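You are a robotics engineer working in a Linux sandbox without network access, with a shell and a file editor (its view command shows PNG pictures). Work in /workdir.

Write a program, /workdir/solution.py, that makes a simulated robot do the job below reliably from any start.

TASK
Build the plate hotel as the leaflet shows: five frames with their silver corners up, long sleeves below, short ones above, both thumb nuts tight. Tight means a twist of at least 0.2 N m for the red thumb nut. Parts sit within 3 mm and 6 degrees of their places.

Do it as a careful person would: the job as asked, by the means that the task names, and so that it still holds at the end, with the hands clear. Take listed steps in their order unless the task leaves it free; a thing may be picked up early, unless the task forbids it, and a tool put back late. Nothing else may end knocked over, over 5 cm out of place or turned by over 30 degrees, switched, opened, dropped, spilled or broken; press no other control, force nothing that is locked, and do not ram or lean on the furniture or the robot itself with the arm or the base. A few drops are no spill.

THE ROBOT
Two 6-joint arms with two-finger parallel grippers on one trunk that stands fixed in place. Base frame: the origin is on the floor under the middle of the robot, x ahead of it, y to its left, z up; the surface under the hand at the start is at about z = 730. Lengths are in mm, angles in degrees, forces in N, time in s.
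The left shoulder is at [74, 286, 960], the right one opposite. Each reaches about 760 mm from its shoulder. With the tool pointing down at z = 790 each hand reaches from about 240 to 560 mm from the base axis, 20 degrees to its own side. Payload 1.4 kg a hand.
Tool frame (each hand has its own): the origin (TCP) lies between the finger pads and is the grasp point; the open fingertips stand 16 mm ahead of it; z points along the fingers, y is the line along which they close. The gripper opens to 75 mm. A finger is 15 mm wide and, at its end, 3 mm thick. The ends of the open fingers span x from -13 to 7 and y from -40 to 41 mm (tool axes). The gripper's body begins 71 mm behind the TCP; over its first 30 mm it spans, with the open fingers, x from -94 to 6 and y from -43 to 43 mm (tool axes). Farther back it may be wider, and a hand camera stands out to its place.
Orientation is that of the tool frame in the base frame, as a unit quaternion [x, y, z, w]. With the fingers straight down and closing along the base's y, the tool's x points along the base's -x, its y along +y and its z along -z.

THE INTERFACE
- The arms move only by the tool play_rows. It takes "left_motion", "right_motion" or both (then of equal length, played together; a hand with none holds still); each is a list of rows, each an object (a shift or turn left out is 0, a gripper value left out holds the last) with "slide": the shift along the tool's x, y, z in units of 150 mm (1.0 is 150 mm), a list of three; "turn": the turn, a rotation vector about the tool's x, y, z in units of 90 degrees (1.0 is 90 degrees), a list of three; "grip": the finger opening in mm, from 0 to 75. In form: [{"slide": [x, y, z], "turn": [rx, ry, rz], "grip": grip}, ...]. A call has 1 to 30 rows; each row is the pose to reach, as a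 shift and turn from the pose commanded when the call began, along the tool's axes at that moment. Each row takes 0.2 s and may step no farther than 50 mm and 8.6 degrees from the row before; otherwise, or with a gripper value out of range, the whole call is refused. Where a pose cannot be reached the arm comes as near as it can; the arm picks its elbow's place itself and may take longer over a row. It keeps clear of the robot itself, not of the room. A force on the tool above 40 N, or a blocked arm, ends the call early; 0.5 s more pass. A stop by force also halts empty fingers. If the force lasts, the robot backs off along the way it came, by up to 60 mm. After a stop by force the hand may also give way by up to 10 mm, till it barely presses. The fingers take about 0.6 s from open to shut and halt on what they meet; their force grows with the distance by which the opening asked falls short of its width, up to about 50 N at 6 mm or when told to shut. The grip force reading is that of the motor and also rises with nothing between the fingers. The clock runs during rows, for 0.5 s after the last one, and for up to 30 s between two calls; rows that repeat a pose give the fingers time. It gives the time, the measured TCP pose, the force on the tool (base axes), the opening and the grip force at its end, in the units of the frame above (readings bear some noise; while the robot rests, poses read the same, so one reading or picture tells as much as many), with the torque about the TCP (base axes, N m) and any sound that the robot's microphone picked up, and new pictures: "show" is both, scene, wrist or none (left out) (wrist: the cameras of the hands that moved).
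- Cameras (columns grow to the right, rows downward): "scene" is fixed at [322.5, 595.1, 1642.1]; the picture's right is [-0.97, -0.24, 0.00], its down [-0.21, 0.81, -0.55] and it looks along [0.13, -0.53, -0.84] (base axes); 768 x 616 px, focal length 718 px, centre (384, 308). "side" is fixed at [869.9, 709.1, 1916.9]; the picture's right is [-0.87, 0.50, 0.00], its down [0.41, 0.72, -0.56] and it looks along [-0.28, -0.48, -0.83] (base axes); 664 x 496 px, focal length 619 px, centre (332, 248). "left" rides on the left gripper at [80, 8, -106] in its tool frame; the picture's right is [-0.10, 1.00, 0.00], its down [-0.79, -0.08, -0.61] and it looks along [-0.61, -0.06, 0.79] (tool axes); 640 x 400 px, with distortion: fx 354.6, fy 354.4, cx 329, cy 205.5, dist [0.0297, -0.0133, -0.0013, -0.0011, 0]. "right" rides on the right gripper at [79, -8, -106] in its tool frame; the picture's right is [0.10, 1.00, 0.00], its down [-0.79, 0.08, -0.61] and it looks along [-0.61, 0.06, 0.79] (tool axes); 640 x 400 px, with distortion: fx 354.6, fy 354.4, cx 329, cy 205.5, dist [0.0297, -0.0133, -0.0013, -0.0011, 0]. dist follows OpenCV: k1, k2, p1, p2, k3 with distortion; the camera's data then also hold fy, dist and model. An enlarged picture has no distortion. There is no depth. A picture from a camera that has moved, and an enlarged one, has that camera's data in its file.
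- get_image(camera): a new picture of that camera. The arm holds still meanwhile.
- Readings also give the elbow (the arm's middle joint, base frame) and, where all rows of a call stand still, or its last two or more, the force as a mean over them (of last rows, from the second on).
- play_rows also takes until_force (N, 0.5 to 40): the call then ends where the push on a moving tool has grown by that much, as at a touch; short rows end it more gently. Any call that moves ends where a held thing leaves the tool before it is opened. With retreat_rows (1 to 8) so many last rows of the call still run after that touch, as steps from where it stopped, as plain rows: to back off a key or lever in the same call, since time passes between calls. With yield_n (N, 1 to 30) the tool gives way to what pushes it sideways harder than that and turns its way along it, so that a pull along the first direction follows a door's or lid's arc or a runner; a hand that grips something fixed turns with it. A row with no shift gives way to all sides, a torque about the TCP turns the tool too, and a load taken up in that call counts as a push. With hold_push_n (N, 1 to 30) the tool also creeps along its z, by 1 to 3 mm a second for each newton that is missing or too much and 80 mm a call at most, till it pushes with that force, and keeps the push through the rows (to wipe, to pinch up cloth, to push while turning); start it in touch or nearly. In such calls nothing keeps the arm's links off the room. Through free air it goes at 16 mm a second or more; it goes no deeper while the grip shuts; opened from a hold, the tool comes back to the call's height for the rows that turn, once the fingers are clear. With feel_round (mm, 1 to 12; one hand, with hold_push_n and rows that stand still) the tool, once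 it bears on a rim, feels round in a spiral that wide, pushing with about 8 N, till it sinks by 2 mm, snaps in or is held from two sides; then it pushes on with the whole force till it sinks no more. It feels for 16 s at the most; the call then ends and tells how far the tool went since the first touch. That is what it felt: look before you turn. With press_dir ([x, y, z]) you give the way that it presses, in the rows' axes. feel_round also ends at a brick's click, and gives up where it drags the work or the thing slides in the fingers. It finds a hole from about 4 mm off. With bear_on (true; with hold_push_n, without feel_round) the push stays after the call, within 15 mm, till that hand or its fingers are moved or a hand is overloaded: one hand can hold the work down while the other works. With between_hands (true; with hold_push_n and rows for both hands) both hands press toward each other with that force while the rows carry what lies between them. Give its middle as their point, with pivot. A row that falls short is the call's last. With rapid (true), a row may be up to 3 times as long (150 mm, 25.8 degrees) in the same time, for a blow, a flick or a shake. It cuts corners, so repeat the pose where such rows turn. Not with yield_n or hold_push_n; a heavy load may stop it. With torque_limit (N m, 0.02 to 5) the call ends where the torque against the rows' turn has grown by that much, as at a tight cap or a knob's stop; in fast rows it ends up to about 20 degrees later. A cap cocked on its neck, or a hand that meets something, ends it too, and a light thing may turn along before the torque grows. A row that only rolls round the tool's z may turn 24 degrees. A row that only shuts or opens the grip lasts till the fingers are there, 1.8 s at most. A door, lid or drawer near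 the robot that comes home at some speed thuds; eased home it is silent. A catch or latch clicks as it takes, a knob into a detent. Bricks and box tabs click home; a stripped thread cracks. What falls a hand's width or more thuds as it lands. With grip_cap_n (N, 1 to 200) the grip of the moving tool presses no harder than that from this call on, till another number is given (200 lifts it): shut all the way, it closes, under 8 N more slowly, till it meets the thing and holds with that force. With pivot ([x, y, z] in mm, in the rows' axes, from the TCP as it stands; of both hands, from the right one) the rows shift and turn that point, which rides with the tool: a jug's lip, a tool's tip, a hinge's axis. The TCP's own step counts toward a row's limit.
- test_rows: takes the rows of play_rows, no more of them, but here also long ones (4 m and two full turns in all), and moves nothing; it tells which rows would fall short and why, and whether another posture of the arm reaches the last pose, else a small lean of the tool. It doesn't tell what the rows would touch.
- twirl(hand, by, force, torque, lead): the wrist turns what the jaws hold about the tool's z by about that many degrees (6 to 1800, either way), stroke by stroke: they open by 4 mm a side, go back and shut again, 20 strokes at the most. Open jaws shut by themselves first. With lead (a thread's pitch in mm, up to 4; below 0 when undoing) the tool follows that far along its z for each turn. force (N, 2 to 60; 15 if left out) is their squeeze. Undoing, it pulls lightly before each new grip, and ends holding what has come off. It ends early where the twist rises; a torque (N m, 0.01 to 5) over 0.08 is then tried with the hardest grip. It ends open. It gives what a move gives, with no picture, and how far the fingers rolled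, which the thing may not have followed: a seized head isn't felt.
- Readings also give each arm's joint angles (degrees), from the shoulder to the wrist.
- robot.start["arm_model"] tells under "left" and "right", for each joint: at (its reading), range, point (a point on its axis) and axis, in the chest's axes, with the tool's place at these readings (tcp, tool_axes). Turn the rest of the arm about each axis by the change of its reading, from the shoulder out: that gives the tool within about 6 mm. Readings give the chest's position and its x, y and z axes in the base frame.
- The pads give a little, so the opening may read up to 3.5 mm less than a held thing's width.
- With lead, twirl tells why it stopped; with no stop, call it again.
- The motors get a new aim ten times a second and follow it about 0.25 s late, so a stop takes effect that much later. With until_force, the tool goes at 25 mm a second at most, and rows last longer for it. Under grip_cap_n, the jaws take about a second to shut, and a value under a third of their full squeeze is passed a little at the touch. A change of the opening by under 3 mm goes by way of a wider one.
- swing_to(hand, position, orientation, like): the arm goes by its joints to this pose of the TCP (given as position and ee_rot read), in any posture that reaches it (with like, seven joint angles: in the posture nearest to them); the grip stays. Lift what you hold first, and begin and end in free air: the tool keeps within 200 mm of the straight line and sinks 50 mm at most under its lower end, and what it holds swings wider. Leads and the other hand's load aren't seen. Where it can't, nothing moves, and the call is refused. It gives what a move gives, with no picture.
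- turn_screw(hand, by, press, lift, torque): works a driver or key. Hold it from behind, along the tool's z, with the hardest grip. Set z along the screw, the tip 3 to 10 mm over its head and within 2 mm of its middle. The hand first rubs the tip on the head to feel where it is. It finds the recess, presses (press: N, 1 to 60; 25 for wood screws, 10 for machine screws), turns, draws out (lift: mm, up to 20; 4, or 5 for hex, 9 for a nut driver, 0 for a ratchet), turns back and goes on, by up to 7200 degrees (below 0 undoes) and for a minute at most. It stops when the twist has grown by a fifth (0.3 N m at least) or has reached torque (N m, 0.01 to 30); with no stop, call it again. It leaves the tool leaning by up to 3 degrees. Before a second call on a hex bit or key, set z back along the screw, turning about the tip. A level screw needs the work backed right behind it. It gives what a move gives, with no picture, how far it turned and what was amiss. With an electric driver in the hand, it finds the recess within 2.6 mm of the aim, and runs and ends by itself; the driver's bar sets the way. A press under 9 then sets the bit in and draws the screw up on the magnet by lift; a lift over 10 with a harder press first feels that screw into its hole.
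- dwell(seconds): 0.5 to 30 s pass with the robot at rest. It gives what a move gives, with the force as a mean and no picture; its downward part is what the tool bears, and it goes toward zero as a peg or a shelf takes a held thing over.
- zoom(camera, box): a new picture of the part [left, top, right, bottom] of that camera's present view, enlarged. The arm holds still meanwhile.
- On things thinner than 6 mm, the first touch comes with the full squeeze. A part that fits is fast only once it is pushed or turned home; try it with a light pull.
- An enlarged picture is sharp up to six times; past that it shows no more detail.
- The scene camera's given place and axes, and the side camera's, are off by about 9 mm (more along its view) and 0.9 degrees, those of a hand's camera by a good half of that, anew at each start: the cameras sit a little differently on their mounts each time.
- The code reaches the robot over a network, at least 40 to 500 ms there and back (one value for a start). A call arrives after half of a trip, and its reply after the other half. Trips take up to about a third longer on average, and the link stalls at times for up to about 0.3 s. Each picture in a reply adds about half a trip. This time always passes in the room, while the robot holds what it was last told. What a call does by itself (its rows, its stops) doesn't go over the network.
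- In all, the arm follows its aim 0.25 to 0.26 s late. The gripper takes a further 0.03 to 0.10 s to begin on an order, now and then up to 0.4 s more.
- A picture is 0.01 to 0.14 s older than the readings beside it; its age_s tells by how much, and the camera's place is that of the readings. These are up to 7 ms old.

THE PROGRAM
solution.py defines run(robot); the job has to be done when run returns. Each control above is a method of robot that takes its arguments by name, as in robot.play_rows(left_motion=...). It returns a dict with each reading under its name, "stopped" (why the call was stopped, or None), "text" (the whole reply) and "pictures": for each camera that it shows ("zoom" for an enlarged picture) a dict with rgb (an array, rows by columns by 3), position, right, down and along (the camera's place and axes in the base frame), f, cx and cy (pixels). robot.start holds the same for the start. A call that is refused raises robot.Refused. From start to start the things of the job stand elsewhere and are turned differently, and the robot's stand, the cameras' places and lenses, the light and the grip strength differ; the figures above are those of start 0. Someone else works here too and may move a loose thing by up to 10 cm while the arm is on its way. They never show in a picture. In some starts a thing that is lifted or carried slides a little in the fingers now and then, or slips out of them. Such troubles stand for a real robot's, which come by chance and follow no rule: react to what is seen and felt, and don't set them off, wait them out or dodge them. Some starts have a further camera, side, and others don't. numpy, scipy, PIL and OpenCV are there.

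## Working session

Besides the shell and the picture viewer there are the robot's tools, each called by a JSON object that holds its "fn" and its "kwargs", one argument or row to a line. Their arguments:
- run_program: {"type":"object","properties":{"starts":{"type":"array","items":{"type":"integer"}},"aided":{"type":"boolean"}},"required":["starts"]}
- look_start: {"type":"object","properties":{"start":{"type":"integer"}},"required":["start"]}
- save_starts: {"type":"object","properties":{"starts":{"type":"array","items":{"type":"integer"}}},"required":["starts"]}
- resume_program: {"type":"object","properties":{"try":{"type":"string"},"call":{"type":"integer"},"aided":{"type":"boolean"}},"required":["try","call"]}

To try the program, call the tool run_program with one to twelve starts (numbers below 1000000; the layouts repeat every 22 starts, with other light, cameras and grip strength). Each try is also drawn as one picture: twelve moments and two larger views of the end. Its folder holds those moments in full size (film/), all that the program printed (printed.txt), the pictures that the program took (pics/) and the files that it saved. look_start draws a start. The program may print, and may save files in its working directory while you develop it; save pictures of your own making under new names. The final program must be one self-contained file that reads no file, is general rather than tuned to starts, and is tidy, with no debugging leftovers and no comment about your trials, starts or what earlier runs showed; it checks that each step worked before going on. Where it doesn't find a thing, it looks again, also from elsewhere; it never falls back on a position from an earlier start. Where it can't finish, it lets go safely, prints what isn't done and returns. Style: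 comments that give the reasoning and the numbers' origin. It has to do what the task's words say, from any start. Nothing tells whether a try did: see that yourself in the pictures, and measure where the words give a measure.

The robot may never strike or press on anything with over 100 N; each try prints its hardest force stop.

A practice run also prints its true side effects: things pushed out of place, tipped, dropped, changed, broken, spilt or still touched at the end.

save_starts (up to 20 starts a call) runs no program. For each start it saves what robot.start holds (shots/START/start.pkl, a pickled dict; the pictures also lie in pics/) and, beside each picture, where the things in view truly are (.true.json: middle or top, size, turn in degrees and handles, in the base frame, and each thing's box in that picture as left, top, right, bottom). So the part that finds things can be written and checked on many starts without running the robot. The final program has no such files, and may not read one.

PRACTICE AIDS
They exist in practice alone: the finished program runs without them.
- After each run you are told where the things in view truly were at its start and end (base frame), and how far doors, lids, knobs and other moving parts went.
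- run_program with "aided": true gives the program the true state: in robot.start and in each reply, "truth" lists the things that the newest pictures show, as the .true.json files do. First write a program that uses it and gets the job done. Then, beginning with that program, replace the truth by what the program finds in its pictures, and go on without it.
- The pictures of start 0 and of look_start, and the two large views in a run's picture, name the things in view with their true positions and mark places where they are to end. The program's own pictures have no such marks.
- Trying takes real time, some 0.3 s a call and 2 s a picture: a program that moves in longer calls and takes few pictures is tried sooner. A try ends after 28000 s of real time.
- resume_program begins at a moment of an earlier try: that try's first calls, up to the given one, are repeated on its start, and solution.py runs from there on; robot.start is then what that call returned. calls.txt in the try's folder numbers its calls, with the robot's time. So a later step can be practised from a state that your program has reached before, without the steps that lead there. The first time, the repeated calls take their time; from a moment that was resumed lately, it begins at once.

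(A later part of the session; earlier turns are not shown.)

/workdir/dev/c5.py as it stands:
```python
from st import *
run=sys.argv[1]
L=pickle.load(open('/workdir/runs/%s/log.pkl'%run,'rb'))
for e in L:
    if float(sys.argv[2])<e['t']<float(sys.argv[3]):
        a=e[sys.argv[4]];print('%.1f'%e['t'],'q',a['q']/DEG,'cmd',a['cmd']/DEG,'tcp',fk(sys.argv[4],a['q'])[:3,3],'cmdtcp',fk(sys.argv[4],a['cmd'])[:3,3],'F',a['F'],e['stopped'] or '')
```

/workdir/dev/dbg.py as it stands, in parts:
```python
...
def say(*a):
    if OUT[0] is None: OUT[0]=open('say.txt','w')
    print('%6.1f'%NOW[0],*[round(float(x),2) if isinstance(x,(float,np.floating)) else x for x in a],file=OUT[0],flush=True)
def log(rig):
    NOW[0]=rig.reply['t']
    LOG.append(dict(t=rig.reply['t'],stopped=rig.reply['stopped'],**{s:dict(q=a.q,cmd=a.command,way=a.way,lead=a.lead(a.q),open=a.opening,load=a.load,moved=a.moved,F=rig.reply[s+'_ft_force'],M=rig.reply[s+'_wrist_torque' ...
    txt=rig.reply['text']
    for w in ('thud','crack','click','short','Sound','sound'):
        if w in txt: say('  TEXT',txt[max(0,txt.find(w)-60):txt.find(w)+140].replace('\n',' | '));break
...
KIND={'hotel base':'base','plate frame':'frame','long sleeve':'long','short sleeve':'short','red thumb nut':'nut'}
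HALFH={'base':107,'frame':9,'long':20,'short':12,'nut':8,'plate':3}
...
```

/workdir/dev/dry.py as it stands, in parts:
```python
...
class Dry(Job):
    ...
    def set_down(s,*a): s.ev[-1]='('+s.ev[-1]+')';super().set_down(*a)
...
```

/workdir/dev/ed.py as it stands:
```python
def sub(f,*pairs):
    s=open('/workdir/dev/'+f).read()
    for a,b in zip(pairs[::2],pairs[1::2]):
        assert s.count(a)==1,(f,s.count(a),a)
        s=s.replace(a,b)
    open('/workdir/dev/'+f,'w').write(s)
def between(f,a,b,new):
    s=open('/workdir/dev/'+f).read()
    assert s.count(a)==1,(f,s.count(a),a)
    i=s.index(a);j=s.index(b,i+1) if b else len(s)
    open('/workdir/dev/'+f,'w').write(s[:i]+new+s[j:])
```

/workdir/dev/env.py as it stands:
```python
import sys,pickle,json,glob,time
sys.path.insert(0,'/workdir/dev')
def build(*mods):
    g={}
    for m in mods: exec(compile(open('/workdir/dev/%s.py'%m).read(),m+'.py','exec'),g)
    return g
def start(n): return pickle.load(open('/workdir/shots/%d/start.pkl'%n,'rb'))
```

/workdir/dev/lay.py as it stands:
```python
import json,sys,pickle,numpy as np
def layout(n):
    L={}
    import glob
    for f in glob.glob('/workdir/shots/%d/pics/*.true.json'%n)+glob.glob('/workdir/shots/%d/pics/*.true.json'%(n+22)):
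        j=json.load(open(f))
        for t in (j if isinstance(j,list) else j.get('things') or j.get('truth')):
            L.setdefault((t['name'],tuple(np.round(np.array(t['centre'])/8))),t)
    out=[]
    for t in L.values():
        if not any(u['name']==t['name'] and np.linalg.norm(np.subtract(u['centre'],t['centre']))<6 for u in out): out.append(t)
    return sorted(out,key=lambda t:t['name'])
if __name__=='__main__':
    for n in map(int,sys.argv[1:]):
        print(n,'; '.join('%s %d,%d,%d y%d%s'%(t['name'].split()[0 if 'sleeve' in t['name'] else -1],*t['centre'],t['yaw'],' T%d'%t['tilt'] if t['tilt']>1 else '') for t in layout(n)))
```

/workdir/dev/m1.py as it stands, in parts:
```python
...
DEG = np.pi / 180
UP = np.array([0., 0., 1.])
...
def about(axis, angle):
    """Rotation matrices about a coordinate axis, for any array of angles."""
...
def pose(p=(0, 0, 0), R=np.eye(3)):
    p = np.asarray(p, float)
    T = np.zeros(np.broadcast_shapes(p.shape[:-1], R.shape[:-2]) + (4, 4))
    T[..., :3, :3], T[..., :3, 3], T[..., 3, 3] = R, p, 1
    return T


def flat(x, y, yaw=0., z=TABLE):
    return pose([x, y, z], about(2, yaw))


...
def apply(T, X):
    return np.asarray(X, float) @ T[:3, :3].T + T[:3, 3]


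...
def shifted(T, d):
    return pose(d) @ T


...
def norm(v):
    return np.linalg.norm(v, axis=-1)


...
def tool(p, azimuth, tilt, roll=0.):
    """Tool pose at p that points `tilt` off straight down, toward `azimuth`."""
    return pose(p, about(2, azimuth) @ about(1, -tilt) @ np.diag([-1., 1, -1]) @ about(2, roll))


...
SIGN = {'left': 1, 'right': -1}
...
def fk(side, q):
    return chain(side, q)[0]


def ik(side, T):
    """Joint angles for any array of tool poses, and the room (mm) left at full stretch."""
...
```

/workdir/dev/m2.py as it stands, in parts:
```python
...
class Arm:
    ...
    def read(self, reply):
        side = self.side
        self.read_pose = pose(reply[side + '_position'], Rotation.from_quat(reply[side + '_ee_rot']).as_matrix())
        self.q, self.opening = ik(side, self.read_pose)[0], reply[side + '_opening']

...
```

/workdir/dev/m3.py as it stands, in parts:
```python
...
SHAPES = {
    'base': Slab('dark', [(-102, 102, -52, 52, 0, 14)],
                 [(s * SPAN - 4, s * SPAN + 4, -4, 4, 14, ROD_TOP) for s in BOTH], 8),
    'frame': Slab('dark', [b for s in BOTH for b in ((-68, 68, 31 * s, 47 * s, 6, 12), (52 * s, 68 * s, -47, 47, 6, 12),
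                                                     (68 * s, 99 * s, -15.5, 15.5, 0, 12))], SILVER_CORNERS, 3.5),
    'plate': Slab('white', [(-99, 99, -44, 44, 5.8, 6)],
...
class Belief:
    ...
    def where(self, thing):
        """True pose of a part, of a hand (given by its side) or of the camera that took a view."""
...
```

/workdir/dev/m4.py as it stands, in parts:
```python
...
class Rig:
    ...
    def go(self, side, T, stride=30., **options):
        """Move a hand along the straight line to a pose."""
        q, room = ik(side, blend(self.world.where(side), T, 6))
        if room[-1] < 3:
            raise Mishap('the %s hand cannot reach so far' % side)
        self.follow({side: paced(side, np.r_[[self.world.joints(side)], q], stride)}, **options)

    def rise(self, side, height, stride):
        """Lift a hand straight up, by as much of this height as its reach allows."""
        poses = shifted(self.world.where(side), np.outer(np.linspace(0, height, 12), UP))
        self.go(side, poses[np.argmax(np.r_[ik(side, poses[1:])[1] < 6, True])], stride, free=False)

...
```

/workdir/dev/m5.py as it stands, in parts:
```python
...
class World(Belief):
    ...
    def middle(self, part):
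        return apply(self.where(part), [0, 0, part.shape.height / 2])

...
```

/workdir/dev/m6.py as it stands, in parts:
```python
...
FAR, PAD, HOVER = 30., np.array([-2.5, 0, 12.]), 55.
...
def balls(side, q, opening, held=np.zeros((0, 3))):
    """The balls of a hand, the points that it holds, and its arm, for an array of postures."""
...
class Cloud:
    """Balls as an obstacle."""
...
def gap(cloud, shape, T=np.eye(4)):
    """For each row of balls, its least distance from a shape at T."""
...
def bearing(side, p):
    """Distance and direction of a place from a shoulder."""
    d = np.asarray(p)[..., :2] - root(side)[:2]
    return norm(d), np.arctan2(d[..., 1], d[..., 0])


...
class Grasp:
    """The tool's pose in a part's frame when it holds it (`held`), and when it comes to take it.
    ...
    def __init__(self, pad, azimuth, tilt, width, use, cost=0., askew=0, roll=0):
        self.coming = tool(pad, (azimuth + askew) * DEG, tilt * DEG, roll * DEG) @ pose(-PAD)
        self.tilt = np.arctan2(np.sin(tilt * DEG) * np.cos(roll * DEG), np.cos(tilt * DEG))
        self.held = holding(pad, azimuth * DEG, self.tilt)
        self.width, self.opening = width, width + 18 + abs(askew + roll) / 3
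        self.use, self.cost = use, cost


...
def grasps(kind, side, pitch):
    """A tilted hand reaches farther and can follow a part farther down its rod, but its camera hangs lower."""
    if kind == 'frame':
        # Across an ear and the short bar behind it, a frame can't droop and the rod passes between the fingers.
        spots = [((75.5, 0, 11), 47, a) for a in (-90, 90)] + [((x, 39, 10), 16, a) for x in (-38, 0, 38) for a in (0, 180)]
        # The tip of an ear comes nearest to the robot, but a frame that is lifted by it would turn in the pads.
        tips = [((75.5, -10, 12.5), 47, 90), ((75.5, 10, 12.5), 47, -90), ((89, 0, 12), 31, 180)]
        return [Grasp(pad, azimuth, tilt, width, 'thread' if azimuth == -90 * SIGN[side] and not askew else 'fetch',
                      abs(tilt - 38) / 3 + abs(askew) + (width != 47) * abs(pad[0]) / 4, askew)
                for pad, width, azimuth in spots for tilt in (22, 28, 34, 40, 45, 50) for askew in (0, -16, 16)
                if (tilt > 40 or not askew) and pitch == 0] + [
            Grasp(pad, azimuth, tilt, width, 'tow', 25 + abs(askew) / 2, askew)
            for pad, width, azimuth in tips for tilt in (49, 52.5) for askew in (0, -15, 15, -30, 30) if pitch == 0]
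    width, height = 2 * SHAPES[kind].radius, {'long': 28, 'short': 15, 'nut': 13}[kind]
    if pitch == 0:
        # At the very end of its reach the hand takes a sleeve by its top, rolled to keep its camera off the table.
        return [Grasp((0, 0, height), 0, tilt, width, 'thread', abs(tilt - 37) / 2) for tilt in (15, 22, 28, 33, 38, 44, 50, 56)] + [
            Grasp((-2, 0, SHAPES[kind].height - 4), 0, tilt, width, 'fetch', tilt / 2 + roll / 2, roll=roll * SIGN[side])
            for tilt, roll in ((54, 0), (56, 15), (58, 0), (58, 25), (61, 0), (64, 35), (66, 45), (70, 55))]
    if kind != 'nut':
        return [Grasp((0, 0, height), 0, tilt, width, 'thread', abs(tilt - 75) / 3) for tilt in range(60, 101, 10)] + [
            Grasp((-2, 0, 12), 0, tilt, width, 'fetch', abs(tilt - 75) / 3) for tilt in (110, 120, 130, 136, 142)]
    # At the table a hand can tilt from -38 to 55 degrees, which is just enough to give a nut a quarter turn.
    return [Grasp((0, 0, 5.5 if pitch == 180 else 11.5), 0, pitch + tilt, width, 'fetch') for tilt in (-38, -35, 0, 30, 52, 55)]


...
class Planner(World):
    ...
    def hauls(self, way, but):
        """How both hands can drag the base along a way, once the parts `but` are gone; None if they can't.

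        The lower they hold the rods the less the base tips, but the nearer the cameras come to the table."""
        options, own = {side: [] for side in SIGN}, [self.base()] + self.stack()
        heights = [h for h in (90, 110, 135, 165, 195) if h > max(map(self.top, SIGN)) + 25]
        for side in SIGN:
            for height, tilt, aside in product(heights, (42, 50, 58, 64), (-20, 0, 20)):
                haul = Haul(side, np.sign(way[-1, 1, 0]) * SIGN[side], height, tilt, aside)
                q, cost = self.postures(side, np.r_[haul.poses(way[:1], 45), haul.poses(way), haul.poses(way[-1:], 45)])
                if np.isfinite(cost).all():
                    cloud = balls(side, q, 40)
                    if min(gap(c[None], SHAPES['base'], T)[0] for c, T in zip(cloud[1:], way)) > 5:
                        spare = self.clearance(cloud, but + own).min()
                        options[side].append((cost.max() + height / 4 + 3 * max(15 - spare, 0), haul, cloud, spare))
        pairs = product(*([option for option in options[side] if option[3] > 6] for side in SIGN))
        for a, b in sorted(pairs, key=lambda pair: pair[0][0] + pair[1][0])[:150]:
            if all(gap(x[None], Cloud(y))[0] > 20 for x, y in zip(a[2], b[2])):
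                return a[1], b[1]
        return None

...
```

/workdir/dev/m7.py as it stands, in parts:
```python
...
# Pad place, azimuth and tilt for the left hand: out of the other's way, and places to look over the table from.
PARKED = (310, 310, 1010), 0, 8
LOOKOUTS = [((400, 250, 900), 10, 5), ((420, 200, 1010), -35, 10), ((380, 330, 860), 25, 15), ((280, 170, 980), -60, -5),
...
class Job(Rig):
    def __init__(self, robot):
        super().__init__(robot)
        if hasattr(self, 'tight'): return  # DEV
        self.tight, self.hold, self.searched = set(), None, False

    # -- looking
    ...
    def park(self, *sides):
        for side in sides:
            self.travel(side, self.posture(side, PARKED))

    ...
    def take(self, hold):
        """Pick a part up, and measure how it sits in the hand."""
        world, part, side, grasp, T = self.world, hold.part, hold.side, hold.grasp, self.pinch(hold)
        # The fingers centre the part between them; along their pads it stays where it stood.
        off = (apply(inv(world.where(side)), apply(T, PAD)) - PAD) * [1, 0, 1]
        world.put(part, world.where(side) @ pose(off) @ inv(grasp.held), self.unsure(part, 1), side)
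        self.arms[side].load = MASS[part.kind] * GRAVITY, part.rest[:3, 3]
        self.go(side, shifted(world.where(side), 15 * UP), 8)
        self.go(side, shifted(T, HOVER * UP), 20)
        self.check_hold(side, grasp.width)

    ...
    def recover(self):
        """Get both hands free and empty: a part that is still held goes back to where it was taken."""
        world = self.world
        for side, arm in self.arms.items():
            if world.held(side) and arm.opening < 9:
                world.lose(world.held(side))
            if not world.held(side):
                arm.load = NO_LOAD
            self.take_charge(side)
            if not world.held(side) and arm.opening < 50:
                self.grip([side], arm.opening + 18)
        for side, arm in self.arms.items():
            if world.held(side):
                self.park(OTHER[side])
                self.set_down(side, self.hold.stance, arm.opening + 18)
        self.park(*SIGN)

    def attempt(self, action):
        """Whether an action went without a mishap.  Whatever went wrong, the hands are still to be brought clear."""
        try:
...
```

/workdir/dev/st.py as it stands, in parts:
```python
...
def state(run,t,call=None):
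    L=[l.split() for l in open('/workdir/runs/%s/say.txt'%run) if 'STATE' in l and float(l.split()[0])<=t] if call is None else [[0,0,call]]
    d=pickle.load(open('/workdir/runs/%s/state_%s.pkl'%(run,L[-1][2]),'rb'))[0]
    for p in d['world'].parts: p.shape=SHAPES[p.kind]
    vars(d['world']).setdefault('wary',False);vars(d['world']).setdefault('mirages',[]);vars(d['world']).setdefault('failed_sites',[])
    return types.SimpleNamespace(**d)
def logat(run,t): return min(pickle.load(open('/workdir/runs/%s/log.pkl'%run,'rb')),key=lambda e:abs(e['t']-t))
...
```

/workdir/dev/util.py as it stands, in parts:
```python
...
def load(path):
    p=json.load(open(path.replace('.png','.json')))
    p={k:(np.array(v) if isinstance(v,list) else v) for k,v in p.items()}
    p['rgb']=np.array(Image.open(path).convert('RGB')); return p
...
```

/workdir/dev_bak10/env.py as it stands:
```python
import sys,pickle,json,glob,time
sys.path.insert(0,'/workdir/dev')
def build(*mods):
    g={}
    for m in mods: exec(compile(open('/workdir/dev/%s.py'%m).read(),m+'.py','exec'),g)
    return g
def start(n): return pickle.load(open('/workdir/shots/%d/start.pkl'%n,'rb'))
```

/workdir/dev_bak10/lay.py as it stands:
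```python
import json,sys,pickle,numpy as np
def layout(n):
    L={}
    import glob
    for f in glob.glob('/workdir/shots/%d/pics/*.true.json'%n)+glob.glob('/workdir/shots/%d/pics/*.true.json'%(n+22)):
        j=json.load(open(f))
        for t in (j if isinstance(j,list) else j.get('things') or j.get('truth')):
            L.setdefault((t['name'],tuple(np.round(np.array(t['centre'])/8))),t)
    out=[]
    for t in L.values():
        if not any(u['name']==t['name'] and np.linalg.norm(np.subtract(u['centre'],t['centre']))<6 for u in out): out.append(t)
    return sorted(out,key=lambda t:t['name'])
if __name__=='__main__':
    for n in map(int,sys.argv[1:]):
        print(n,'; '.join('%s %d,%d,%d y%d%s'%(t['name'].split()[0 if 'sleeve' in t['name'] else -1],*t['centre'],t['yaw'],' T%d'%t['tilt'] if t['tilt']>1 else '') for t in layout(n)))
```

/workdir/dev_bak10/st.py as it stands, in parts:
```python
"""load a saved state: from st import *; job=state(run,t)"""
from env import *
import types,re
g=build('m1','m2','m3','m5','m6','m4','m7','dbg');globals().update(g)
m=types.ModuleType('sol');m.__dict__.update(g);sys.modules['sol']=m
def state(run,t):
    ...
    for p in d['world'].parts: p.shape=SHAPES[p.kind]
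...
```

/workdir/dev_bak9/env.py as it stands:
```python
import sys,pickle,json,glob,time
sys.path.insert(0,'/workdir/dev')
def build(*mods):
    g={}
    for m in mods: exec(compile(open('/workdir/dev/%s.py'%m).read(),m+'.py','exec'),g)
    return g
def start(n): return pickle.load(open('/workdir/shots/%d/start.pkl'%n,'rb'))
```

View /tmp/m.png

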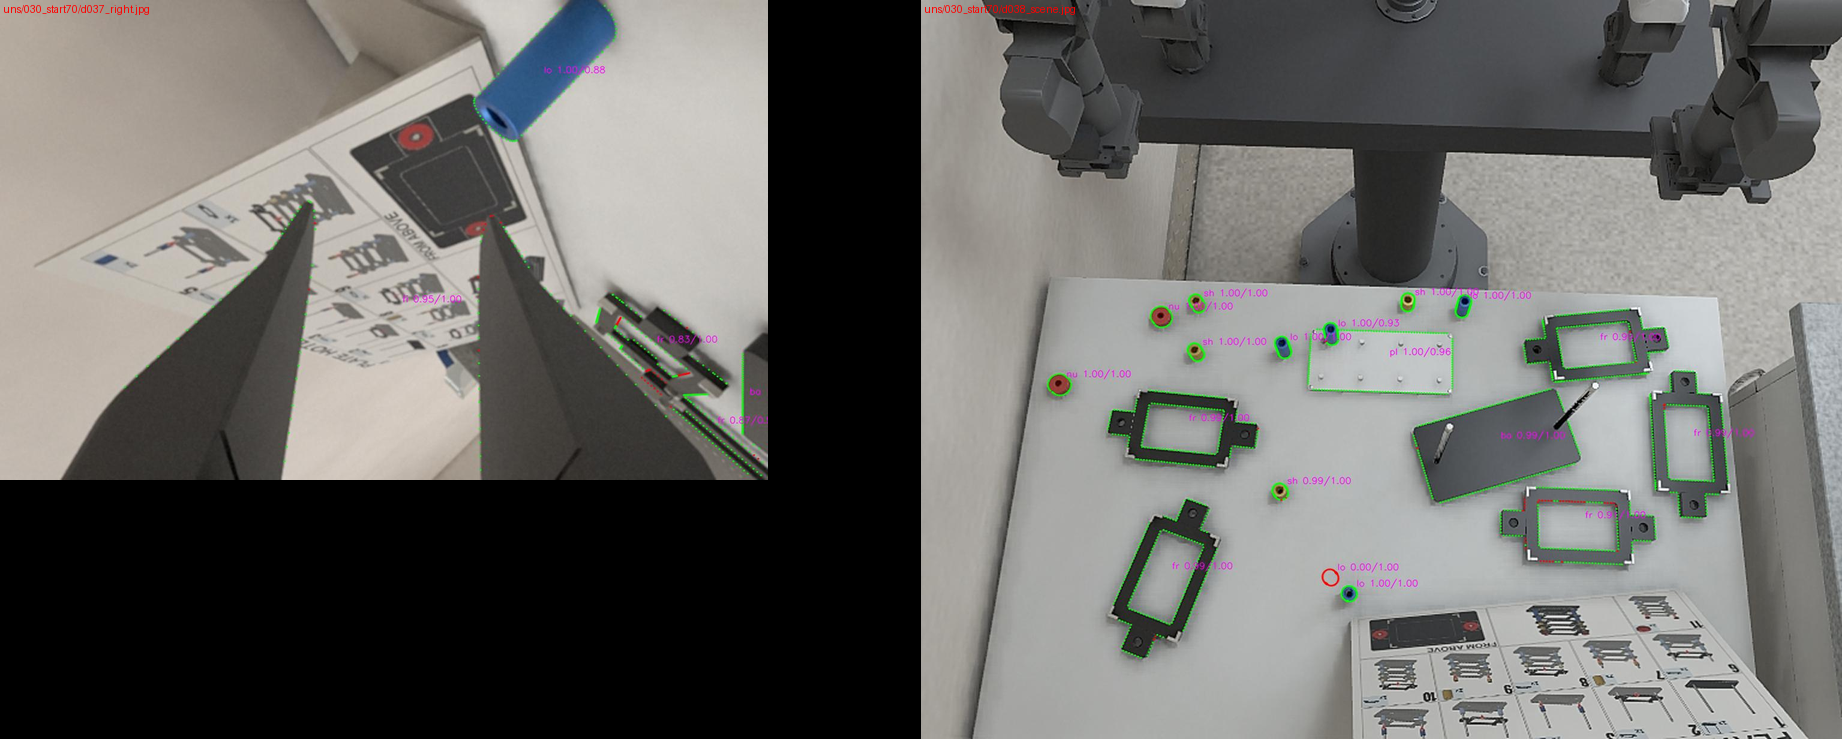

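```bash
cd /workdir/dev; export OMP_NUM_THREADS=1; cat > c8.py <<'EOF'
from st import *
j=state('030_start85',70);w=j.world
for t in (61.5,64.6,69.9,88.1):
    e=logat('030_start85',t);C={}
    for s in SIGN: C[s]=balls(s,e[s]['q'][None],e[s]['open'])[0];print(t,s,e[s]['q']/DEG,fk(s,e[s]['q'])[:3,3],'cmd',fk(s,e[s]['cmd'])[:3,3],e[s]['open'])
    D=norm(C['left'][:,None,:3]-C['right'][None,:,:3])-C['left'][:,None,3]-C['right'][None,:,3];i,k=np.unravel_index(D.argmin(),D.shape);print('  gap',D.min(),i,k,len(D),C['left'][i],C['right'][k])
# least gaps in all runs
import glob
for f in sorted(glob.glob('/workdir/runs/0[23]*/log.pkl')):
    L=pickle.load(open(f,'rb'));best=(99,)
    for e in L:
        if norm(fk('left',e['left']['q'])[:3,3]-fk('right',e['right']['q'])[:3,3])>260: continue
        C={s:balls(s,e[s]['q'][None],e[s]['open'])[0] for s in SIGN}
        D=norm(C['left'][:,None,:3]-C['right'][None,:,:3])-C['left'][:,None,3]-C['right'][None,:,3];i,k=np.unravel_index(D.argmin(),D.shape)
        best=min(best,(round(D.min(),1),e['t'],int(i),int(k)))
    if best[0]<60: print(f.split('/')[3],best)
EOF
python3 c8.py; grep -l "other arm" ../runs/*/say.txt
```

```text
61.5 left [-37.95  31.59  30.94 -31.33  -2.53   1.55] [465.3  -5.3 833.1] cmd [461.36  -4.28 822.5 ] 40.1
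61.5 right [ 23.55  49.75   2.93 -27.04   1.68   2.08] [625.6 -57.1 828.4] cmd [628.1  -52.23 824.28] 40.1
  gap 56.954041395666295 86 119 123 [424.33 -28.77 946.73  10.  ] [ 443.09 -133.06  972.08   42.  ]
64.6 left [-37.91  39.56  19.75 -28.51  -2.58   1.42] [498.2 -30.4 822.7] cmd [502.19 -36.68 812.85] 40.1
64.6 right [ 23.45  59.04 -11.82 -21.05   1.19   1.81] [660.2 -41.9 811.3] cmd [665.57 -32.76 800.99] 40.1
  gap 19.579059216039084 86 119 123 [456.75 -53.35 936.26  10.  ] [ 479.22 -118.14  956.77   42.  ]
69.9 left [-37.83  39.57  19.66 -28.29  -2.49   1.41] [498.4 -29.9 822.4] cmd [ 313.97  313.78 1017.18] 58.1
69.9 right [ 23.43  59.13 -11.87 -21.09   1.33   1.84] [660.5 -42.4 810.7] cmd [660.1 -41.9 811.3] 58.1
  gap 19.801300452766057 86 119 123 [457.25 -52.96 936.05  10.  ] [ 479.38 -118.22  956.2    42.  ]
88.1 left [-37.76  39.52  19.65 -25.09  -2.3    1.52] [491.3 -24.2 812.9] cmd [ 313.97  313.78 1017.18] 58.1
88.1 right [ 23.41  59.13 -11.84 -21.12   1.32   1.83] [660.5 -42.6 810.6] cmd [660.5 -42.6 810.6] 58.1
  gap 25.211287168291648 86 119 123 [455.07 -50.97 927.41  10.  ] [ 479.37 -118.4   956.1    42.  ]
020_start10 (10.3, 1511.8, 95, 122)
020_start5 (12.8, 1833.0, 95, 122)
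021_start0 (44.0, 432.4, 62, 3)
021_start1 (34.4, 1196.6, 122, 23)
021_start12 (49.4, 602.6, 80, 19)
021_start13 (46.4, 244.5, 80, 122)
021_start15 (47.1, 607.0, 122, 98)
021_start16 (8.4, 1381.0, 122, 23)
021_start3 (42.8, 755.0, 63, 31)
021_start4 (41.4, 975.7, 72, 19)
021_start6 (39.3, 448.2, 98, 24)
021_start8 (43.5, 709.0, 51, 85)
022_start46 (43.1, 1510.9, 86, 122)
022_start49 (44.3, 230.8, 56, 122)
022_start51 (43.3, 807.8, 43, 28)
022_start53 (7.7, 754.5, 59, 122)
022_start54 (9.3, 1301.5, 122, 23)
022_start55 (-2.1, 1210.3, 122, 20)
022_start58 (45.6, 635.6, 35, 85)
022_start61 (17.9, 800.8, 56, 122)
022_start62 (3.2, 1280.7, 122, 14)
022_start64 (15.8, 1251.1, 122, 23)
022_start65 (50.6, 310.1, 122, 25)
023_start46 (54.2, 259.3, 63, 31)
025_start32 (46.4, 128.3, 63, 31)
025_start54 (48.3, 152.3, 63, 31)
030_start68 (43.4, 655.9, 43, 85)
030_start69 (47.6, 384.0, 56, 94)
030_start73 (48.8, 719.5, 86, 90)
030_start79 (51.2, 549.0, 80, 31)
030_start81 (48.2, 658.3, 51, 85)
030_start85 (19.5, 66.7, 86, 119)
030_start86 (15.8, 1351.0, 122, 23)
030_start87 (40.4, 709.2, 80, 11)
030_start96 (17.4, 765.2, 122, 21)
../runs/019_start19/say.txt
../runs/020_start10/say.txt
../runs/020_start5/say.txt
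../runs/022_start55/say.txt
../runs/030_start85/say.txt
```

```bash
cd /workdir; grep -v "trim" runs/030_start96/say.txt | cut -c1-220 | awk '$1>575 && $1<700'; echo; grep -v "trim" runs/030_start79/say.txt | cut -c1-220 | awk '$1>685 && $1<730'
```

```text
 578.2   left 0.56 moved 1.68
 580.2    sank [ -1.49   0.75 -11.58] [-0.04  1.61 -0.33  0.2   0.13  0.04]
 580.2    sank [ -1.49   0.75 -11.58] [-0.04  1.61 -0.33  0.2   0.13  0.04]
 580.2   sunk [ -1.49   0.75 -11.58] [-0.04  1.61 -0.33  0.2   0.13  0.04]
 583.2   down to 130.5 seat 130.0 129.25 [ 0.11 -0.27  0.19 -0.11  0.19 -0.15]
 589.4     pic 113 right confirm sh1.00/0.86
 589.4   found at 130.2 130.0 True
 589.4 STATE 328 9 True
 589.4     pic 114 scene  
 589.4 station 0 [584.52  -9.59] 92.8 73.12 best 73.12 stay 73.12 []
 589.4 take frame right [ 752.66 -234.16  729.84] cost 35.05 tilt 44.99 width 47 pitch 0 thread 65.0
 604.8     pic 115 right  fi0.99/1.00
 604.8   way up frame 0.84 0.76
 604.8 MISHAP the right hand cannot reach so far
 604.8 STATE 334 9 False
 617.3 STATE 339 9 True
 617.3     pic 116 scene  
 617.3 station 0 [586.    -8.07] 93.08 76.0 best 76.0 stay 76.0 []
 617.3 fetch to [ 480. -260.  730.] 90.0 0
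 617.3 take frame right [ 537.36 -331.49  730.06] cost 6.7 tilt 34.0 width 47 pitch 0 fetch 65.0
 625.6     pic 117 right  fi0.97/1.00
 625.6   way up frame 0.94 0.47
 633.0   shut 0.0
 633.0 MISHAP the fingers missed the frame
 633.0 STATE 347 9 False
 641.1 STATE 352 9 True
 641.1     pic 118 scene  fr!0.00/1.00 fr!0.29/1.00
 641.1 station 0 [585.91  -7.6 ] 92.84 75.3 best 75.3 stay 75.3 []
 641.1 take frame right [ 586.11 -302.98  730.  ] cost 9.58 tilt 45.0 width 47 pitch 0 thread 65.0
 647.9     pic 119 right  fi0.98/1.00
 647.9   way up frame 0.84 0.7
 655.7   shut 46.2 57.1
 659.4     pic 120 right  fr0.66/0.69
 672.0     pic 121 right  fr0.99/0.69
 672.0     pic 122 right rod rod0.83/0.81
 672.0     pic 123 left obs sh!0.00/0.26 sh0.97/0.84 fr0.99/0.88
 672.0     pic 124 left zoom fr0.99/0.90 rod1.00/0.80 rod0.75/0.59
 680.9   left 0.64 moved 16.04
 680.9     pic 125 right  fr0.92/0.70
 680.9     pic 126 right rod rod0.86/0.96
 680.9     pic 127 left obs sh0.92/0.24 sh0.98/0.84 fr0.99/0.89
 680.9     pic 128 left zoom fr0.99/0.90 rod1.00/0.79 rod!0.00/0.46
 680.9   left 0.68 moved 0.0
 684.8    sank [  0.59  -0.22 -10.65   0.32  -0.23  -9.5 ] [-0.03  1.8   0.04  0.2   0.18 -0.01]
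 684.8    sank [  0.59  -0.22 -10.65   0.32  -0.23  -9.5 ] [-0.03  1.8   0.04  0.2   0.18 -0.01]
 684.8    sank [  0.59  -0.22 -10.65   0.32  -0.23  -9.5 ] [-0.03  1.8   0.04  0.2   0.18 -0.01]
 684.8    sank [  0.59  -0.22 -10.65   0.32  -0.23  -9.5 ] [-0.03  1.8   0.04  0.2   0.18 -0.01]
 684.8   sunk [  0.59  -0.22 -10.65   0.32  -0.23  -9.5 ] [-0.03  1.8   0.04  0.2   0.18 -0.01]
 687.5   down to 154.5 seat 154.0 157.44 [ 0.1  -0.02  0.39 -0.26  0.52 -0.02]
 693.3     pic 129 left confirm fr0.90/0.89
 693.3   found at 153.94 154.0 True
 693.3 STATE 382 10 True
 693.3     pic 130 scene  
 693.3 station 0 [584.59  -7.81] 93.2 75.2 best 75.2 stay 75.2 []
 693.3 take short right [ 439.79 -134.54  730.2 ] cost 5.09 tilt 44.0 width 18.0 pitch 0 thread 36.0

 686.3     pic 128 right confirm sh1.00/0.84
 686.3   found at 166.47 166.0 True
 686.3 STATE 413 12 True
 686.3     pic 129 scene  
 686.3 station 0 [541.95 -63.74] 90.36 57.52 best 57.52 stay 57.52 []
 686.3 take frame right [ 736.41 -348.86  729.86] cost 30.57 tilt 50.02 width 47 pitch 0 thread 65.0
 699.0     pic 130 right  fi1.00/1.00
 699.0   way up frame 0.85 0.73
 710.5   shut 46.3 52.5
 712.2 MISHAP the right hand cannot reach so far
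 712.2 STATE 425 12 False
 725.7     pic 131 right  fi0.94/1.00 fr!0.58/0.61 fr!0.40/0.61
```

```bash
cd /workdir; grep -v "trim\|turned\|pad off" runs/030_start86/say.txt | cut -c1-200 | awk '$1>1335 && $1<1365'; python3 dev/c5.py 030_start86 1340 1360 left | cut -c1-150;  python3 dev/c5.py 030_start86 1340 1360 right | cut -c1-150; echo; grep -v "trim\|turned\|pad off" runs/030_start96/say.txt | cut -c1-200 | awk '$1>755 && $1<775'; grep -h "other arm" runs/019_start19/say.txt runs/020_start10/say.txt runs/020_start5/say.txt runs/022_start55/say.txt | cut -c1-200 | head
```

```text
1341.9     pic 180 left  fi1.00/1.00 |base [-0.03  8.38  0.38  0.66]
1341.9   way up nut 0.79 0.36
1347.5   shut 26.2 58.3
1351.0     pic 181 left  nu0.97/0.67 |base [-0.03  8.38  0.38  0.66] |nut [5.79 0.02 2.08 1.41]
1363.6     pic 182 left  nu0.97/0.65 |base [-0.03  8.38  0.38  0.66] |nut [ 3.    7.14  0.31 -0.66]
1363.6     pic 183 left rod fr0.97/0.88 rod1.00/1.00 |base [0.51 8.39 0.39 0.67] |nut [ 2.59  6.96 -0.29 -0.58]
1363.6     pic 184 right obs fr0.85/0.79 nu1.00/0.36 |base [0.57 8.33 0.38 0.68] |nut [ 0.16  8.17 -0.01 -0.61]
1363.6     pic 185 right zoom nu0.81/0.66 fr0.96/0.27 rod1.00/1.00 |base [0.55 8.19 0.37 0.76] |nut [-0.13  8.26  0.18 -0.49]
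1341.9 q [-60.17  69.6  -42.12  10.62  -0.08   1.73] cmd [-60.52  71.41 -43.43   9.87  -0.72   1.1 ] tcp [ 396.9 -284.5  809.3] cmdtcp [ 396.04 -288.5
1344.2 q [-60.48  75.79 -44.37   6.7   -0.38   1.4 ] cmd [-60.65  77.4  -45.15   5.31  -0.72   1.1 ] tcp [ 396.2 -289.2  765.3] cmdtcp [ 396.18 -291.9
1345.9 q [-60.47  76.65 -43.94   4.85   0.06   1.78] cmd [-60.65  78.57 -45.4    4.41   0.48   2.3 ] tcp [ 395.9 -290.5  757.7] cmdtcp [ 393.84 -293. 
1347.5 q [-60.5   76.72 -44.08   4.91   0.04   1.76] cmd [-60.65  78.57 -45.4    4.41   0.48   2.3 ] tcp [ 395.7 -290.8  757.6] cmdtcp [ 393.84 -293. 
1349.1 q [-60.42  75.3  -43.98   6.88   0.23   1.9 ] cmd [-60.65  72.89 -42.78   7.39   0.48   2.3 ] tcp [ 395.2 -289.   767.7] cmdtcp [ 392.83 -291.2
1351.0 q [-60.41  71.09 -45.35  12.27  -0.14   1.97] cmd [-60.65  68.74 -45.85  12.84  -0.71   2.3 ] tcp [ 396.9 -289.5  810.6] cmdtcp [ 398.91 -294.9
1358.4 q [-24.11  27.99  -8.61  18.1   -0.49   2.03] cmd [-23.57  25.95  -7.52  16.76   0.23   2.52] tcp [571.5  74.3 987.3] cmdtcp [ 572.1    77.93 1
1341.9 q [-3.23 -1.09  8.33 76.71 -0.79 -0.89] cmd [-3.6  -2.43  9.81 76.75 -0.13 -0.27] tcp [ 307.  -312.3 1009. ] cmdtcp [ 299.94 -314.92 1008.22] F
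1344.2 q [-3.25 -1.11  8.35 76.71 -0.79 -0.91] cmd [-3.6  -2.43  9.81 76.75 -0.13 -0.27] tcp [ 306.9 -312.4 1009. ] cmdtcp [ 299.94 -314.92 1008.22] F
1345.9 q [-3.27 -1.13  8.37 76.71 -0.8  -0.93] cmd [-3.6  -2.43  9.81 76.75 -0.13 -0.27] tcp [ 306.8 -312.5 1009. ] cmdtcp [ 299.94 -314.92 1008.22] F
1347.5 q [-3.27 -1.15  8.41 76.69 -0.8  -0.93] cmd [-3.6  -2.43  9.81 76.75 -0.13 -0.27] tcp [ 306.7 -312.5 1008.9] cmdtcp [ 299.94 -314.92 1008.22] F
1349.1 q [-3.29 -1.18  8.43 76.69 -0.8  -0.95] cmd [-3.6  -2.43  9.81 76.75 -0.13 -0.27] tcp [ 306.6 -312.6 1008.9] cmdtcp [ 299.94 -314.92 1008.22] F
1351.0 q [-3.31 -1.2   8.46 76.69 -0.79 -0.86] cmd [-3.6  -2.43  9.81 76.75 -0.13 -0.27] tcp [ 306.5 -312.6 1008.9] cmdtcp [ 299.94 -314.92 1008.22] F
1358.4 q [-3.31 -1.18  8.5  76.75 -0.79 -0.86] cmd [-3.6  -2.43  9.81 76.75 -0.13 -0.27] tcp [ 306.1 -312.6 1008.7] cmdtcp [ 299.94 -314.92 1008.22] F

 755.6     pic 143 left  fi0.99/1.00
 761.3   shut 16.7 57.4
 765.2     pic 144 left  sh1.00/0.52
  67.8   TEXT he arm can: row 8 (row 8: the arm would meet the other arm; short by 3.0 mm and 0.0 degrees) | right_position: [668.6, -42.1, 816.0] | right_ee_rot: [-0.151, 0.832, 0.104, 0.524] | right
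1396.8   TEXT he arm can: row 8 (row 8: the arm would meet the other arm; short by 1.0 mm and 7.0 degrees) | right joints allow a turn about the tool's z of: [70.0, 0.0] | chest position: [0.1, -0.0, 
1425.5   TEXT he arm can: row 8 (row 8: the arm would meet the other arm; short by 1.0 mm and 5.0 degrees) | right joints allow a turn about the tool's z of: [70.0, 0.0] | chest position: [0.1, -0.0, 
1454.3   TEXT he arm can: row 8 (row 8: the arm would meet the other arm; short by 1.0 mm and 5.0 degrees) | right joints allow a turn about the tool's z of: [70.0, 0.0] | chest position: [0.1, -0.0, 
1482.9   TEXT he arm can: row 8 (row 8: the arm would meet the other arm; short by 1.0 mm and 4.0 degrees) | right joints allow a turn about the tool's z of: [70.0, 0.0] | chest position: [0.1, -0.0, 
1511.8   TEXT he arm can: row 9 (row 9: the arm would meet the other arm; short by 1.0 mm and 6.0 degrees) | right joints allow a turn about the tool's z of: [70.0, 0.0] | chest position: [0.1, -0.0, 
1540.7   TEXT he arm can: row 8 (row 8: the arm would meet the other arm; short by 1.0 mm and 5.0 degrees) | right joints allow a turn about the tool's z of: [70.0, 0.0] | chest position: [0.1, -0.0, 
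1402.7   TEXT he arm can: row 8 (row 8: the arm would meet the other arm; short by 1.0 mm and 4.0 degrees) | right joints allow a turn about the tool's z of: [70.0, 0.0] | chest position: [-0.3, -0.2,
1731.0   TEXT he arm can: row 8 (row 8: the arm would meet the other arm; short by 1.0 mm and 4.0 degrees) | right joints allow a turn about the tool's z of: [70.0, 0.0] | chest position: [-0.3, -0.2,
1755.8   TEXT he arm can: row 8 (row 8: the arm would meet the other arm; short by 1.0 mm and 4.0 degrees) | right joints allow a turn about the tool's z of: [70.0, 0.0] | chest position: [-0.3, -0.2,
```

```bash
cd /workdir/dev; export OMP_NUM_THREADS=1; cat > c9.py <<'EOF'
from st import *
from lay import layout
import glob
for f in sorted(glob.glob('/workdir/runs/030*/say.txt')+glob.glob('/workdir/runs/022*/say.txt')):
    run=f.split('/')[3];n=int(run.split('start')[1]);lines=open(f).read().splitlines()
    L=pickle.load(open(f.replace('say.txt','log.pkl'),'rb')) if os.path.exists(f.replace('say.txt','log.pkl')) else None
    if not L: continue
    w=state(run,9999).world;E={s:[] for s in SIGN};cur=None
    for l in lines:
        m=re.match(r'\s*([\d.]+) take (\w+) (\w+) \[(.*?)\].*tilt ([\d.]+).*pitch (\d+) (\w+)',l)
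        if m: cur=m
        if cur and ' shut ' in l:
            t=float(l.split()[0]);kind,side=cur[2],cur[3];p=np.array(cur[4].split(),float)
            if kind!='frame' and cur[6]=='0' and cur[7]=='thread':
                tr=min((x for x in layout(n%22) if KIND[x['name']]==kind),key=lambda x:norm(np.array(x['centre'][:2])-p[:2]));c=np.array(tr['centre'],float)
                if norm(c[:2]-p[:2])<30:
                    e=min(L,key=lambda e:abs(e['t']-t));pad=apply(fk(side,e[side]['q']),PAD);c[2]+=-HALFH[kind]+{'long':28,'short':15,'nut':13}[kind]
                    R=about(2,-bearing(side,c)[1]);E[side].append(np.r_[R@(pad-c),(R@(p-c))[:2]])
            cur=None
    for s in SIGN:
        if E[s]: print(run[:11],s[0],len(E[s]),'read-true',np.mean(E[s],0)[:3].round(0),'belief-true',np.mean(E[s],0)[3:].round(0),'zero',(w.x[w.slots[s,'zero']]/DEG).round(1))
EOF
python3 c9.py
```

```text
030_start52 l 2 read-true [ 5. -2. -2.] belief-true [ -1. -13.] zero [-1.6 -1.5  1.6 -0.6 -0.8 -2.5]
030_start52 r 1 read-true [2. 9. 9.] belief-true [-16.  -3.] zero [-1.5 -0.4  0.4  3.9  0.8  0.1]
030_start68 l 4 read-true [ 8. -7.  8.] belief-true [-6.  0.] zero [ 0.9 -0.3  0.6  2.3  0.1 -1.9]
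030_start68 r 6 read-true [ 3.  1. -1.] belief-true [-2.  4.] zero [ 1.  -1.3  1.  -0.3  1.2 -0.6]
030_start69 l 4 read-true [ 4. -2.  0.] belief-true [-1. -8.] zero [-1.2 -0.9  0.2  0.4 -1.5 -2.4]
030_start69 r 6 read-true [3. 3. 4.] belief-true [-10.  -5.] zero [-0.7 -0.8  0.6  2.2  1.   1.2]
030_start70 l 2 read-true [ 7. -0. -0.] belief-true [5. 8.] zero [ 1.4 -0.9  0.1 -0.7  1.6 -1.9]
030_start70 r 1 read-true [  2.  -4. -14.] belief-true [13. -0.] zero [ 1.2 -1.4  0.6 -3.5  1.8 -0.2]
030_start73 l 3 read-true [ 6. -7.  7.] belief-true [-6.  7.] zero [ 1.2 -0.5  1.   1.7 -1.7 -0.6]
030_start73 r 6 read-true [ 1. -2. -8.] belief-true [8. 8.] zero [ 2.3 -1.7  1.3 -2.7  2.4  2.8]
030_start79 l 5 read-true [ -1.  10. -11.] belief-true [12. 17.] zero [-0.  -1.1  0.5 -4.  -1.8  1.9]
030_start79 r 5 read-true [  2.  -0. -15.] belief-true [22.  4.] zero [ 0.3 -0.8 -0.4 -4.8 -0.6  0.2]
030_start81 l 5 read-true [ 1.  3. -6.] belief-true [5. 5.] zero [-0.7 -1.4  1.  -2.3 -1.9  2.8]
030_start81 r 5 read-true [ 2. -3. -5.] belief-true [ 6. -2.] zero [-0.6 -1.1  0.6 -1.3 -1.2  0.6]
030_start86 l 5 read-true [ 8. -7.  6.] belief-true [-2.  5.] zero [ 1.2 -0.8  0.5  1.1  0.1 -1.7]
030_start86 r 4 read-true [ 3.  1. -5.] belief-true [5. 5.] zero [ 1.  -0.9  0.3 -1.1  0.5 -1.2]
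030_start87 l 5 read-true [  8. -10.   7.] belief-true [ -6. -11.] zero [ 0.1 -0.6  0.4  2.   0.5 -2.1]
030_start87 r 4 read-true [ 3. 10. 13.] belief-true [-12.   4.] zero [ 0.4  0.1 -0.2  3.7  3.1 -0.7]
030_start96 l 5 read-true [ 7. -1. -0.] belief-true [  0. -14.] zero [-1.7 -1.8  1.7 -0.3 -0.9 -2.8]
030_start96 r 5 read-true [ 4.  9. 13.] belief-true [-16.  -6.] zero [-1.5  0.2  0.1  4.2  1.   0.1]
```

```bash
cd /workdir/dev; export OMP_NUM_THREADS=1; python3 - <<'EOF'
from ed import *
sub('m6.py','''        self.coming = tool(pad, (azimuth + askew) * DEG, tilt * DEG, roll * DEG) @ pose(-PAD)
''','''        # A rolled hand comes lower and toward its lower finger, so that both fingers touch at once.
        aside = np.array([0, roll * abs(roll) / 500, abs(roll) / 11])
        self.coming = tool(pad - aside, (azimuth + askew) * DEG, tilt * DEG, roll * DEG) @ pose(-PAD)
''','''        # At the very end of its reach the hand takes a sleeve by its top, rolled to keep its camera off the table.
        return [Grasp((0, 0, height), 0, tilt, width, 'thread', abs(tilt - 37) / 2) for tilt in (15, 22, 28, 33, 38, 44, 50, 56)] + [
            Grasp((-2, 0, SHAPES[kind].height - 4), 0, tilt, width, 'fetch', tilt / 2 + roll / 2, roll=roll * SIGN[side])
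            for tilt, roll in ((54, 0), (56, 15), (58, 0), (58, 25), (61, 0), (64, 35), (66, 45), (70, 55))]
''','''        # At the very end of its reach the hand takes a sleeve by its top, at last rolled to keep its camera off the table.
        # The lower finger then trails by 5 mm, and would squeeze the sleeve out if it ended short of the middle.
        top = SHAPES[kind].height - 4
        return [Grasp((0, 0, height), 0, tilt, width, 'thread', abs(tilt - 37) / 2) for tilt in (15, 22, 28, 33, 38, 44, 50, 56)] + [
            Grasp((3 if roll else -2, 0, top), 0, tilt, width, 'fetch', tilt / 2 + roll, roll=roll * SIGN[side])
            for tilt, roll in ((54, 0), (58, 0), (61, 0), (62, 35), (66, 35), (66, 45), (70, 45), (74, 55))]
''','''            if all(gap(x[None], Cloud(y))[0] > 20 for x, y in zip(a[2], b[2])):''','''            # The robot's own guard stops the arms while the balls are still 25 mm apart.
            if all(gap(x[None], Cloud(y + [0, 0, 0, 20]))[0] > 20 for x, y in zip(a[2], b[2])):''')
sub('m7.py','''PARKED = (310, 310, 1010), 0, 8''','''PARKED = (320, 320, 1070), 0, 20''','''        self.go(side, shifted(world.where(side), 15 * UP), 8)
        self.go(side, shifted(T, HOVER * UP), 20)
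''','''        self.go(side, shifted(T, 15 * UP), 8)
        self.rise(side, HOVER - 15, 20)
''')
EOF
cat > c10.py <<'EOF'
from st import *
print(ik('left',tool([320,320,1070],0,20*DEG))[0]/DEG, ik('left',tool([310,310,1010],0,8*DEG))[0]/DEG)
for kind in ('long','short'):
  for G in grasps(kind,'right',0):
    if G.use!='fetch': continue
    r=np.arange(680,780.);T=np.array([flat(60+x,-300) for x in r])@G.coming;q,room=ik('right',T);i=np.flatnonzero(room>7)[-1]
    c=balls('right',q[i:i+1],G.opening);S=flat(60+r[i],-300)
    print(kind,round(np.arccos(-G.coming[2,2])/DEG),round(q[i,5]/DEG),'reach',r[i],'table',round((c[0,:,2]-c[0,:,3]).min()-730,1),(c[0,:,2]-c[0,:,3]).argmin(),'part',gap(c,SHAPES[kind],S).round(1),'tips',apply(G.coming,[[6,G.width/2+4,17],[6,-G.width/2-4,17]]).round(1).ravel())
EOF
python3 c10.py
```

```text
[ 4.68 -7.83  0.85 77.04  1.6   4.4 ] [ 2.12 -2.22  9.08 75.14  0.29  2.1 ]
long 54 0 reach 711.0 table 20.3 109 part [8.] tips [ -3.   13.   26.2  -3.  -13.   26.2]
long 58 0 reach 722.0 table 8.9 109 part [8.] tips [ -2.3  13.   26.1  -2.3 -13.   26.1]
long 61 0 reach 730.0 table 0.3 109 part [8.] tips [ -1.7  13.   26.1  -1.7 -13.   26.1]
long 62 -34 reach 730.0 table 12.0 0 part [8.6] tips [  0.6   8.2  17.7   7.6 -13.1  30.9]
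long 66 -34 reach 738.0 table 3.3 109 part [8.4] tips [  1.7   8.2  17.6   7.8 -13.1  31.2]
long 66 -44 reach 739.0 table 7.1 0 part [7.9] tips [  1.4   7.2  16.    8.9 -11.2  32.8]
long 70 -44 reach 745.0 table 2.9 109 part [7.6] tips [  2.5   7.2  15.9   8.8 -11.2  33.2]
long 74 -54 reach 749.0 table 1.9 0 part [6.2] tips [ 3.5  6.5 14.7  9.4 -8.4 35.2]
short 54 0 reach 710.0 table 4.3 109 part [8.] tips [ -3.   13.   10.2  -3.  -13.   10.2]
short 58 0 reach 721.0 table -7.1 109 part [8.] tips [ -2.3  13.   10.1  -2.3 -13.   10.1]
short 61 0 reach 729.0 table -15.7 109 part [8.] tips [ -1.7  13.   10.1  -1.7 -13.   10.1]
short 62 -34 reach 728.0 table -4.0 0 part [8.7] tips [  0.6   8.2   1.7   7.6 -13.1  14.9]
short 66 -34 reach 736.0 table -12.7 109 part [8.6] tips [  1.7   8.2   1.6   7.8 -13.1  15.2]
short 66 -44 reach 736.0 table -8.9 0 part [9.7] tips [  1.4   7.2  -0.    8.9 -11.2  16.8]
short 70 -44 reach 742.0 table -13.1 109 part [9.7] tips [  2.5   7.2  -0.1   8.8 -11.2  17.2]
short 74 -54 reach 746.0 table -14.1 0 part [10.8] tips [ 3.5  6.5 -1.3  9.4 -8.4 19.2]
```

```bash
cd /workdir/dev; export OMP_NUM_THREADS=1; python3 - <<'EOF'
from ed import *
sub('m6.py','((54, 0), (58, 0), (61, 0), (62, 35), (66, 35), (66, 45), (70, 45), (74, 55))','((54, 0), (58, 0), (60.5, 0), (66, 35), (70, 45), (74, 55))')
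sub('m7.py','''        self.tight, self.hold, self.searched = set(), None, False
''','''        self.tight, self.hold, self.searched, self.turns = set(), None, False, list(SIGN)
''','''                self.set_down(side, self.hold.stance, arm.opening + 18)
        self.park(*SIGN)
''','''                self.set_down(side, self.hold.stance, arm.opening + 18)
        # One arm may be in the other's way, so they take turns at going first.
        self.turns.reverse()
        self.park(*self.turns)
''')
EOF
(python3 dry.py 19 12 15 4 0 > /tmp/dryA.txt 2>&1 &) ; python3 dry.py 16 5 3 7 20 > /tmp/dryB.txt 2>&1; sleep 20; cat /tmp/dryA.txt /tmp/dryB.txt | cut -c1-200; grep -h "drag \[" /tmp/dry_{19,12,15,16,5}.txt | cut -c1-220
```

```text
19 OK  1303s cpu27 BASE554,-30,90@90,90 Lf40 Rl38 Ll38 Rf40 Rl38 Ll38 Lf40 Rs38 Ls38 Lf40 Rs44 Ls38 Rf50 Rn38 Ln44
12 OK  1325s cpu29 BASE589,0,-90@90,90 Lf45 Rl44 Ll44 Lf45 Rl44 Ll44 Rf45 Rs44 Ls44 Lf45 Rs44 Ls0 Rf45 Rn38 Ln44
15 OK  1291s cpu33 BASE554,0,90@90,90 Lf40 Rl38 Ll38 Lf40 Rl38 Ll38 Rf40 Ls38 Rs38 Lf40 Rs38 Ls38 (Rf50) Rf40 Rn38 Ln44
4 FAIL  a long sleeve cannot be fetched. 330s cpu25 (Lf40) BASE570,120,-72@90,90 (Rs54) BASE570,0,-89@90,90 Lf40 Ll38 Rl38 Rf40 Rl38 ! ! ! ! !
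0 OK  1279s cpu34 (Ll10) BASE519,60,90@90,90 Lf40 Rl38 Ll38 Lf40 Rl38 Ll0 Rf40 Ls38 Rs38 Lf40 Ls38 Rs38 (Rf50) Rf40 Rn38 Ln38
16 OK  1299s cpu29 BASE555,-30,89@90,90 Rf40 Ll50 Rl38 Lf40 Rl38 Ll38 Lf40 Ls38 Rs38 Lf45 Rs38 Ls38 (Rf40) Rf40 Rn38 Ln50
5 OK  1243s cpu30 BASE519,30,-89@90,90 Lf40 Rl38 Ll38 Lf40 Rl38 Ll38 Rf40 Rs38 Ls38 Lf40 Rs38 Ls38 Rf40 Rn38 Ln38
3 OK  1285s cpu40 (Rl38) Lf40 Rl38 Ll38 Rf34 Rl38 Ll38 Lf40 Rs38 Ls38 (Rf40) Lf40 Rs38 Ls38 (Rf45) Rf40 Rn38 (Rn38) Ln38
7 OK  1386s cpu32 BASE554,-60,-72@90,90 Rf40 Rl38 Ll38 Lf50 Rl38 Ll38 Lf50 Ls50 Rs38 Lf50 Ls38 Rs38 (Rf45) Rf40 Rn38 (Rn38) Ln38
20 OK  a long sleeve cannot be fetched. 1285s cpu39 ! (Ll38) ! (Lf40) BASE519,30,-90@90,90 Lf40 Rl56 Ll38 Lf40 Rl38 Ll38 Rf40 Rs38 Ls38 Lf40 Rs38 Ls38 Rf50 Rn38 Ln50
  55.2 drag [590. -37. 730.] 176.0 [554. -30. 730.] 90.0 [(array([84.,  0., 90.,  1.]), 64, 0), (array([-84.,   0.,  90.,   1.]), 64, 0)]
  54.6 drag [583.  40. 730.] -9.0 [589.   0. 730.] -90.0 [(array([-84.,   0.,  90.,   1.]), 58, 0), (array([84.,  0., 90.,  1.]), 58, 0)]
  54.6 drag [581.  67. 730.] 32.0 [554.   0. 730.] 90.0 [(array([84.,  0., 90.,  1.]), 64, 0), (array([-84.,   0.,  90.,   1.]), 58, 0)]
  54.4 drag [582. -12. 730.] 26.0 [555. -30. 730.] 90.0 [(array([84.,  0., 90.,  1.]), 64, 0), (array([-84.,   0.,  90.,   1.]), 58, 0)]
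  54.4 drag [596.  32. 730.] -125.0 [519.  30. 730.] -90.0 [(array([-84.,   0.,  90.,   1.]), 64, 0), (array([84.,  0., 90.,  1.]), 58, 0)]
```

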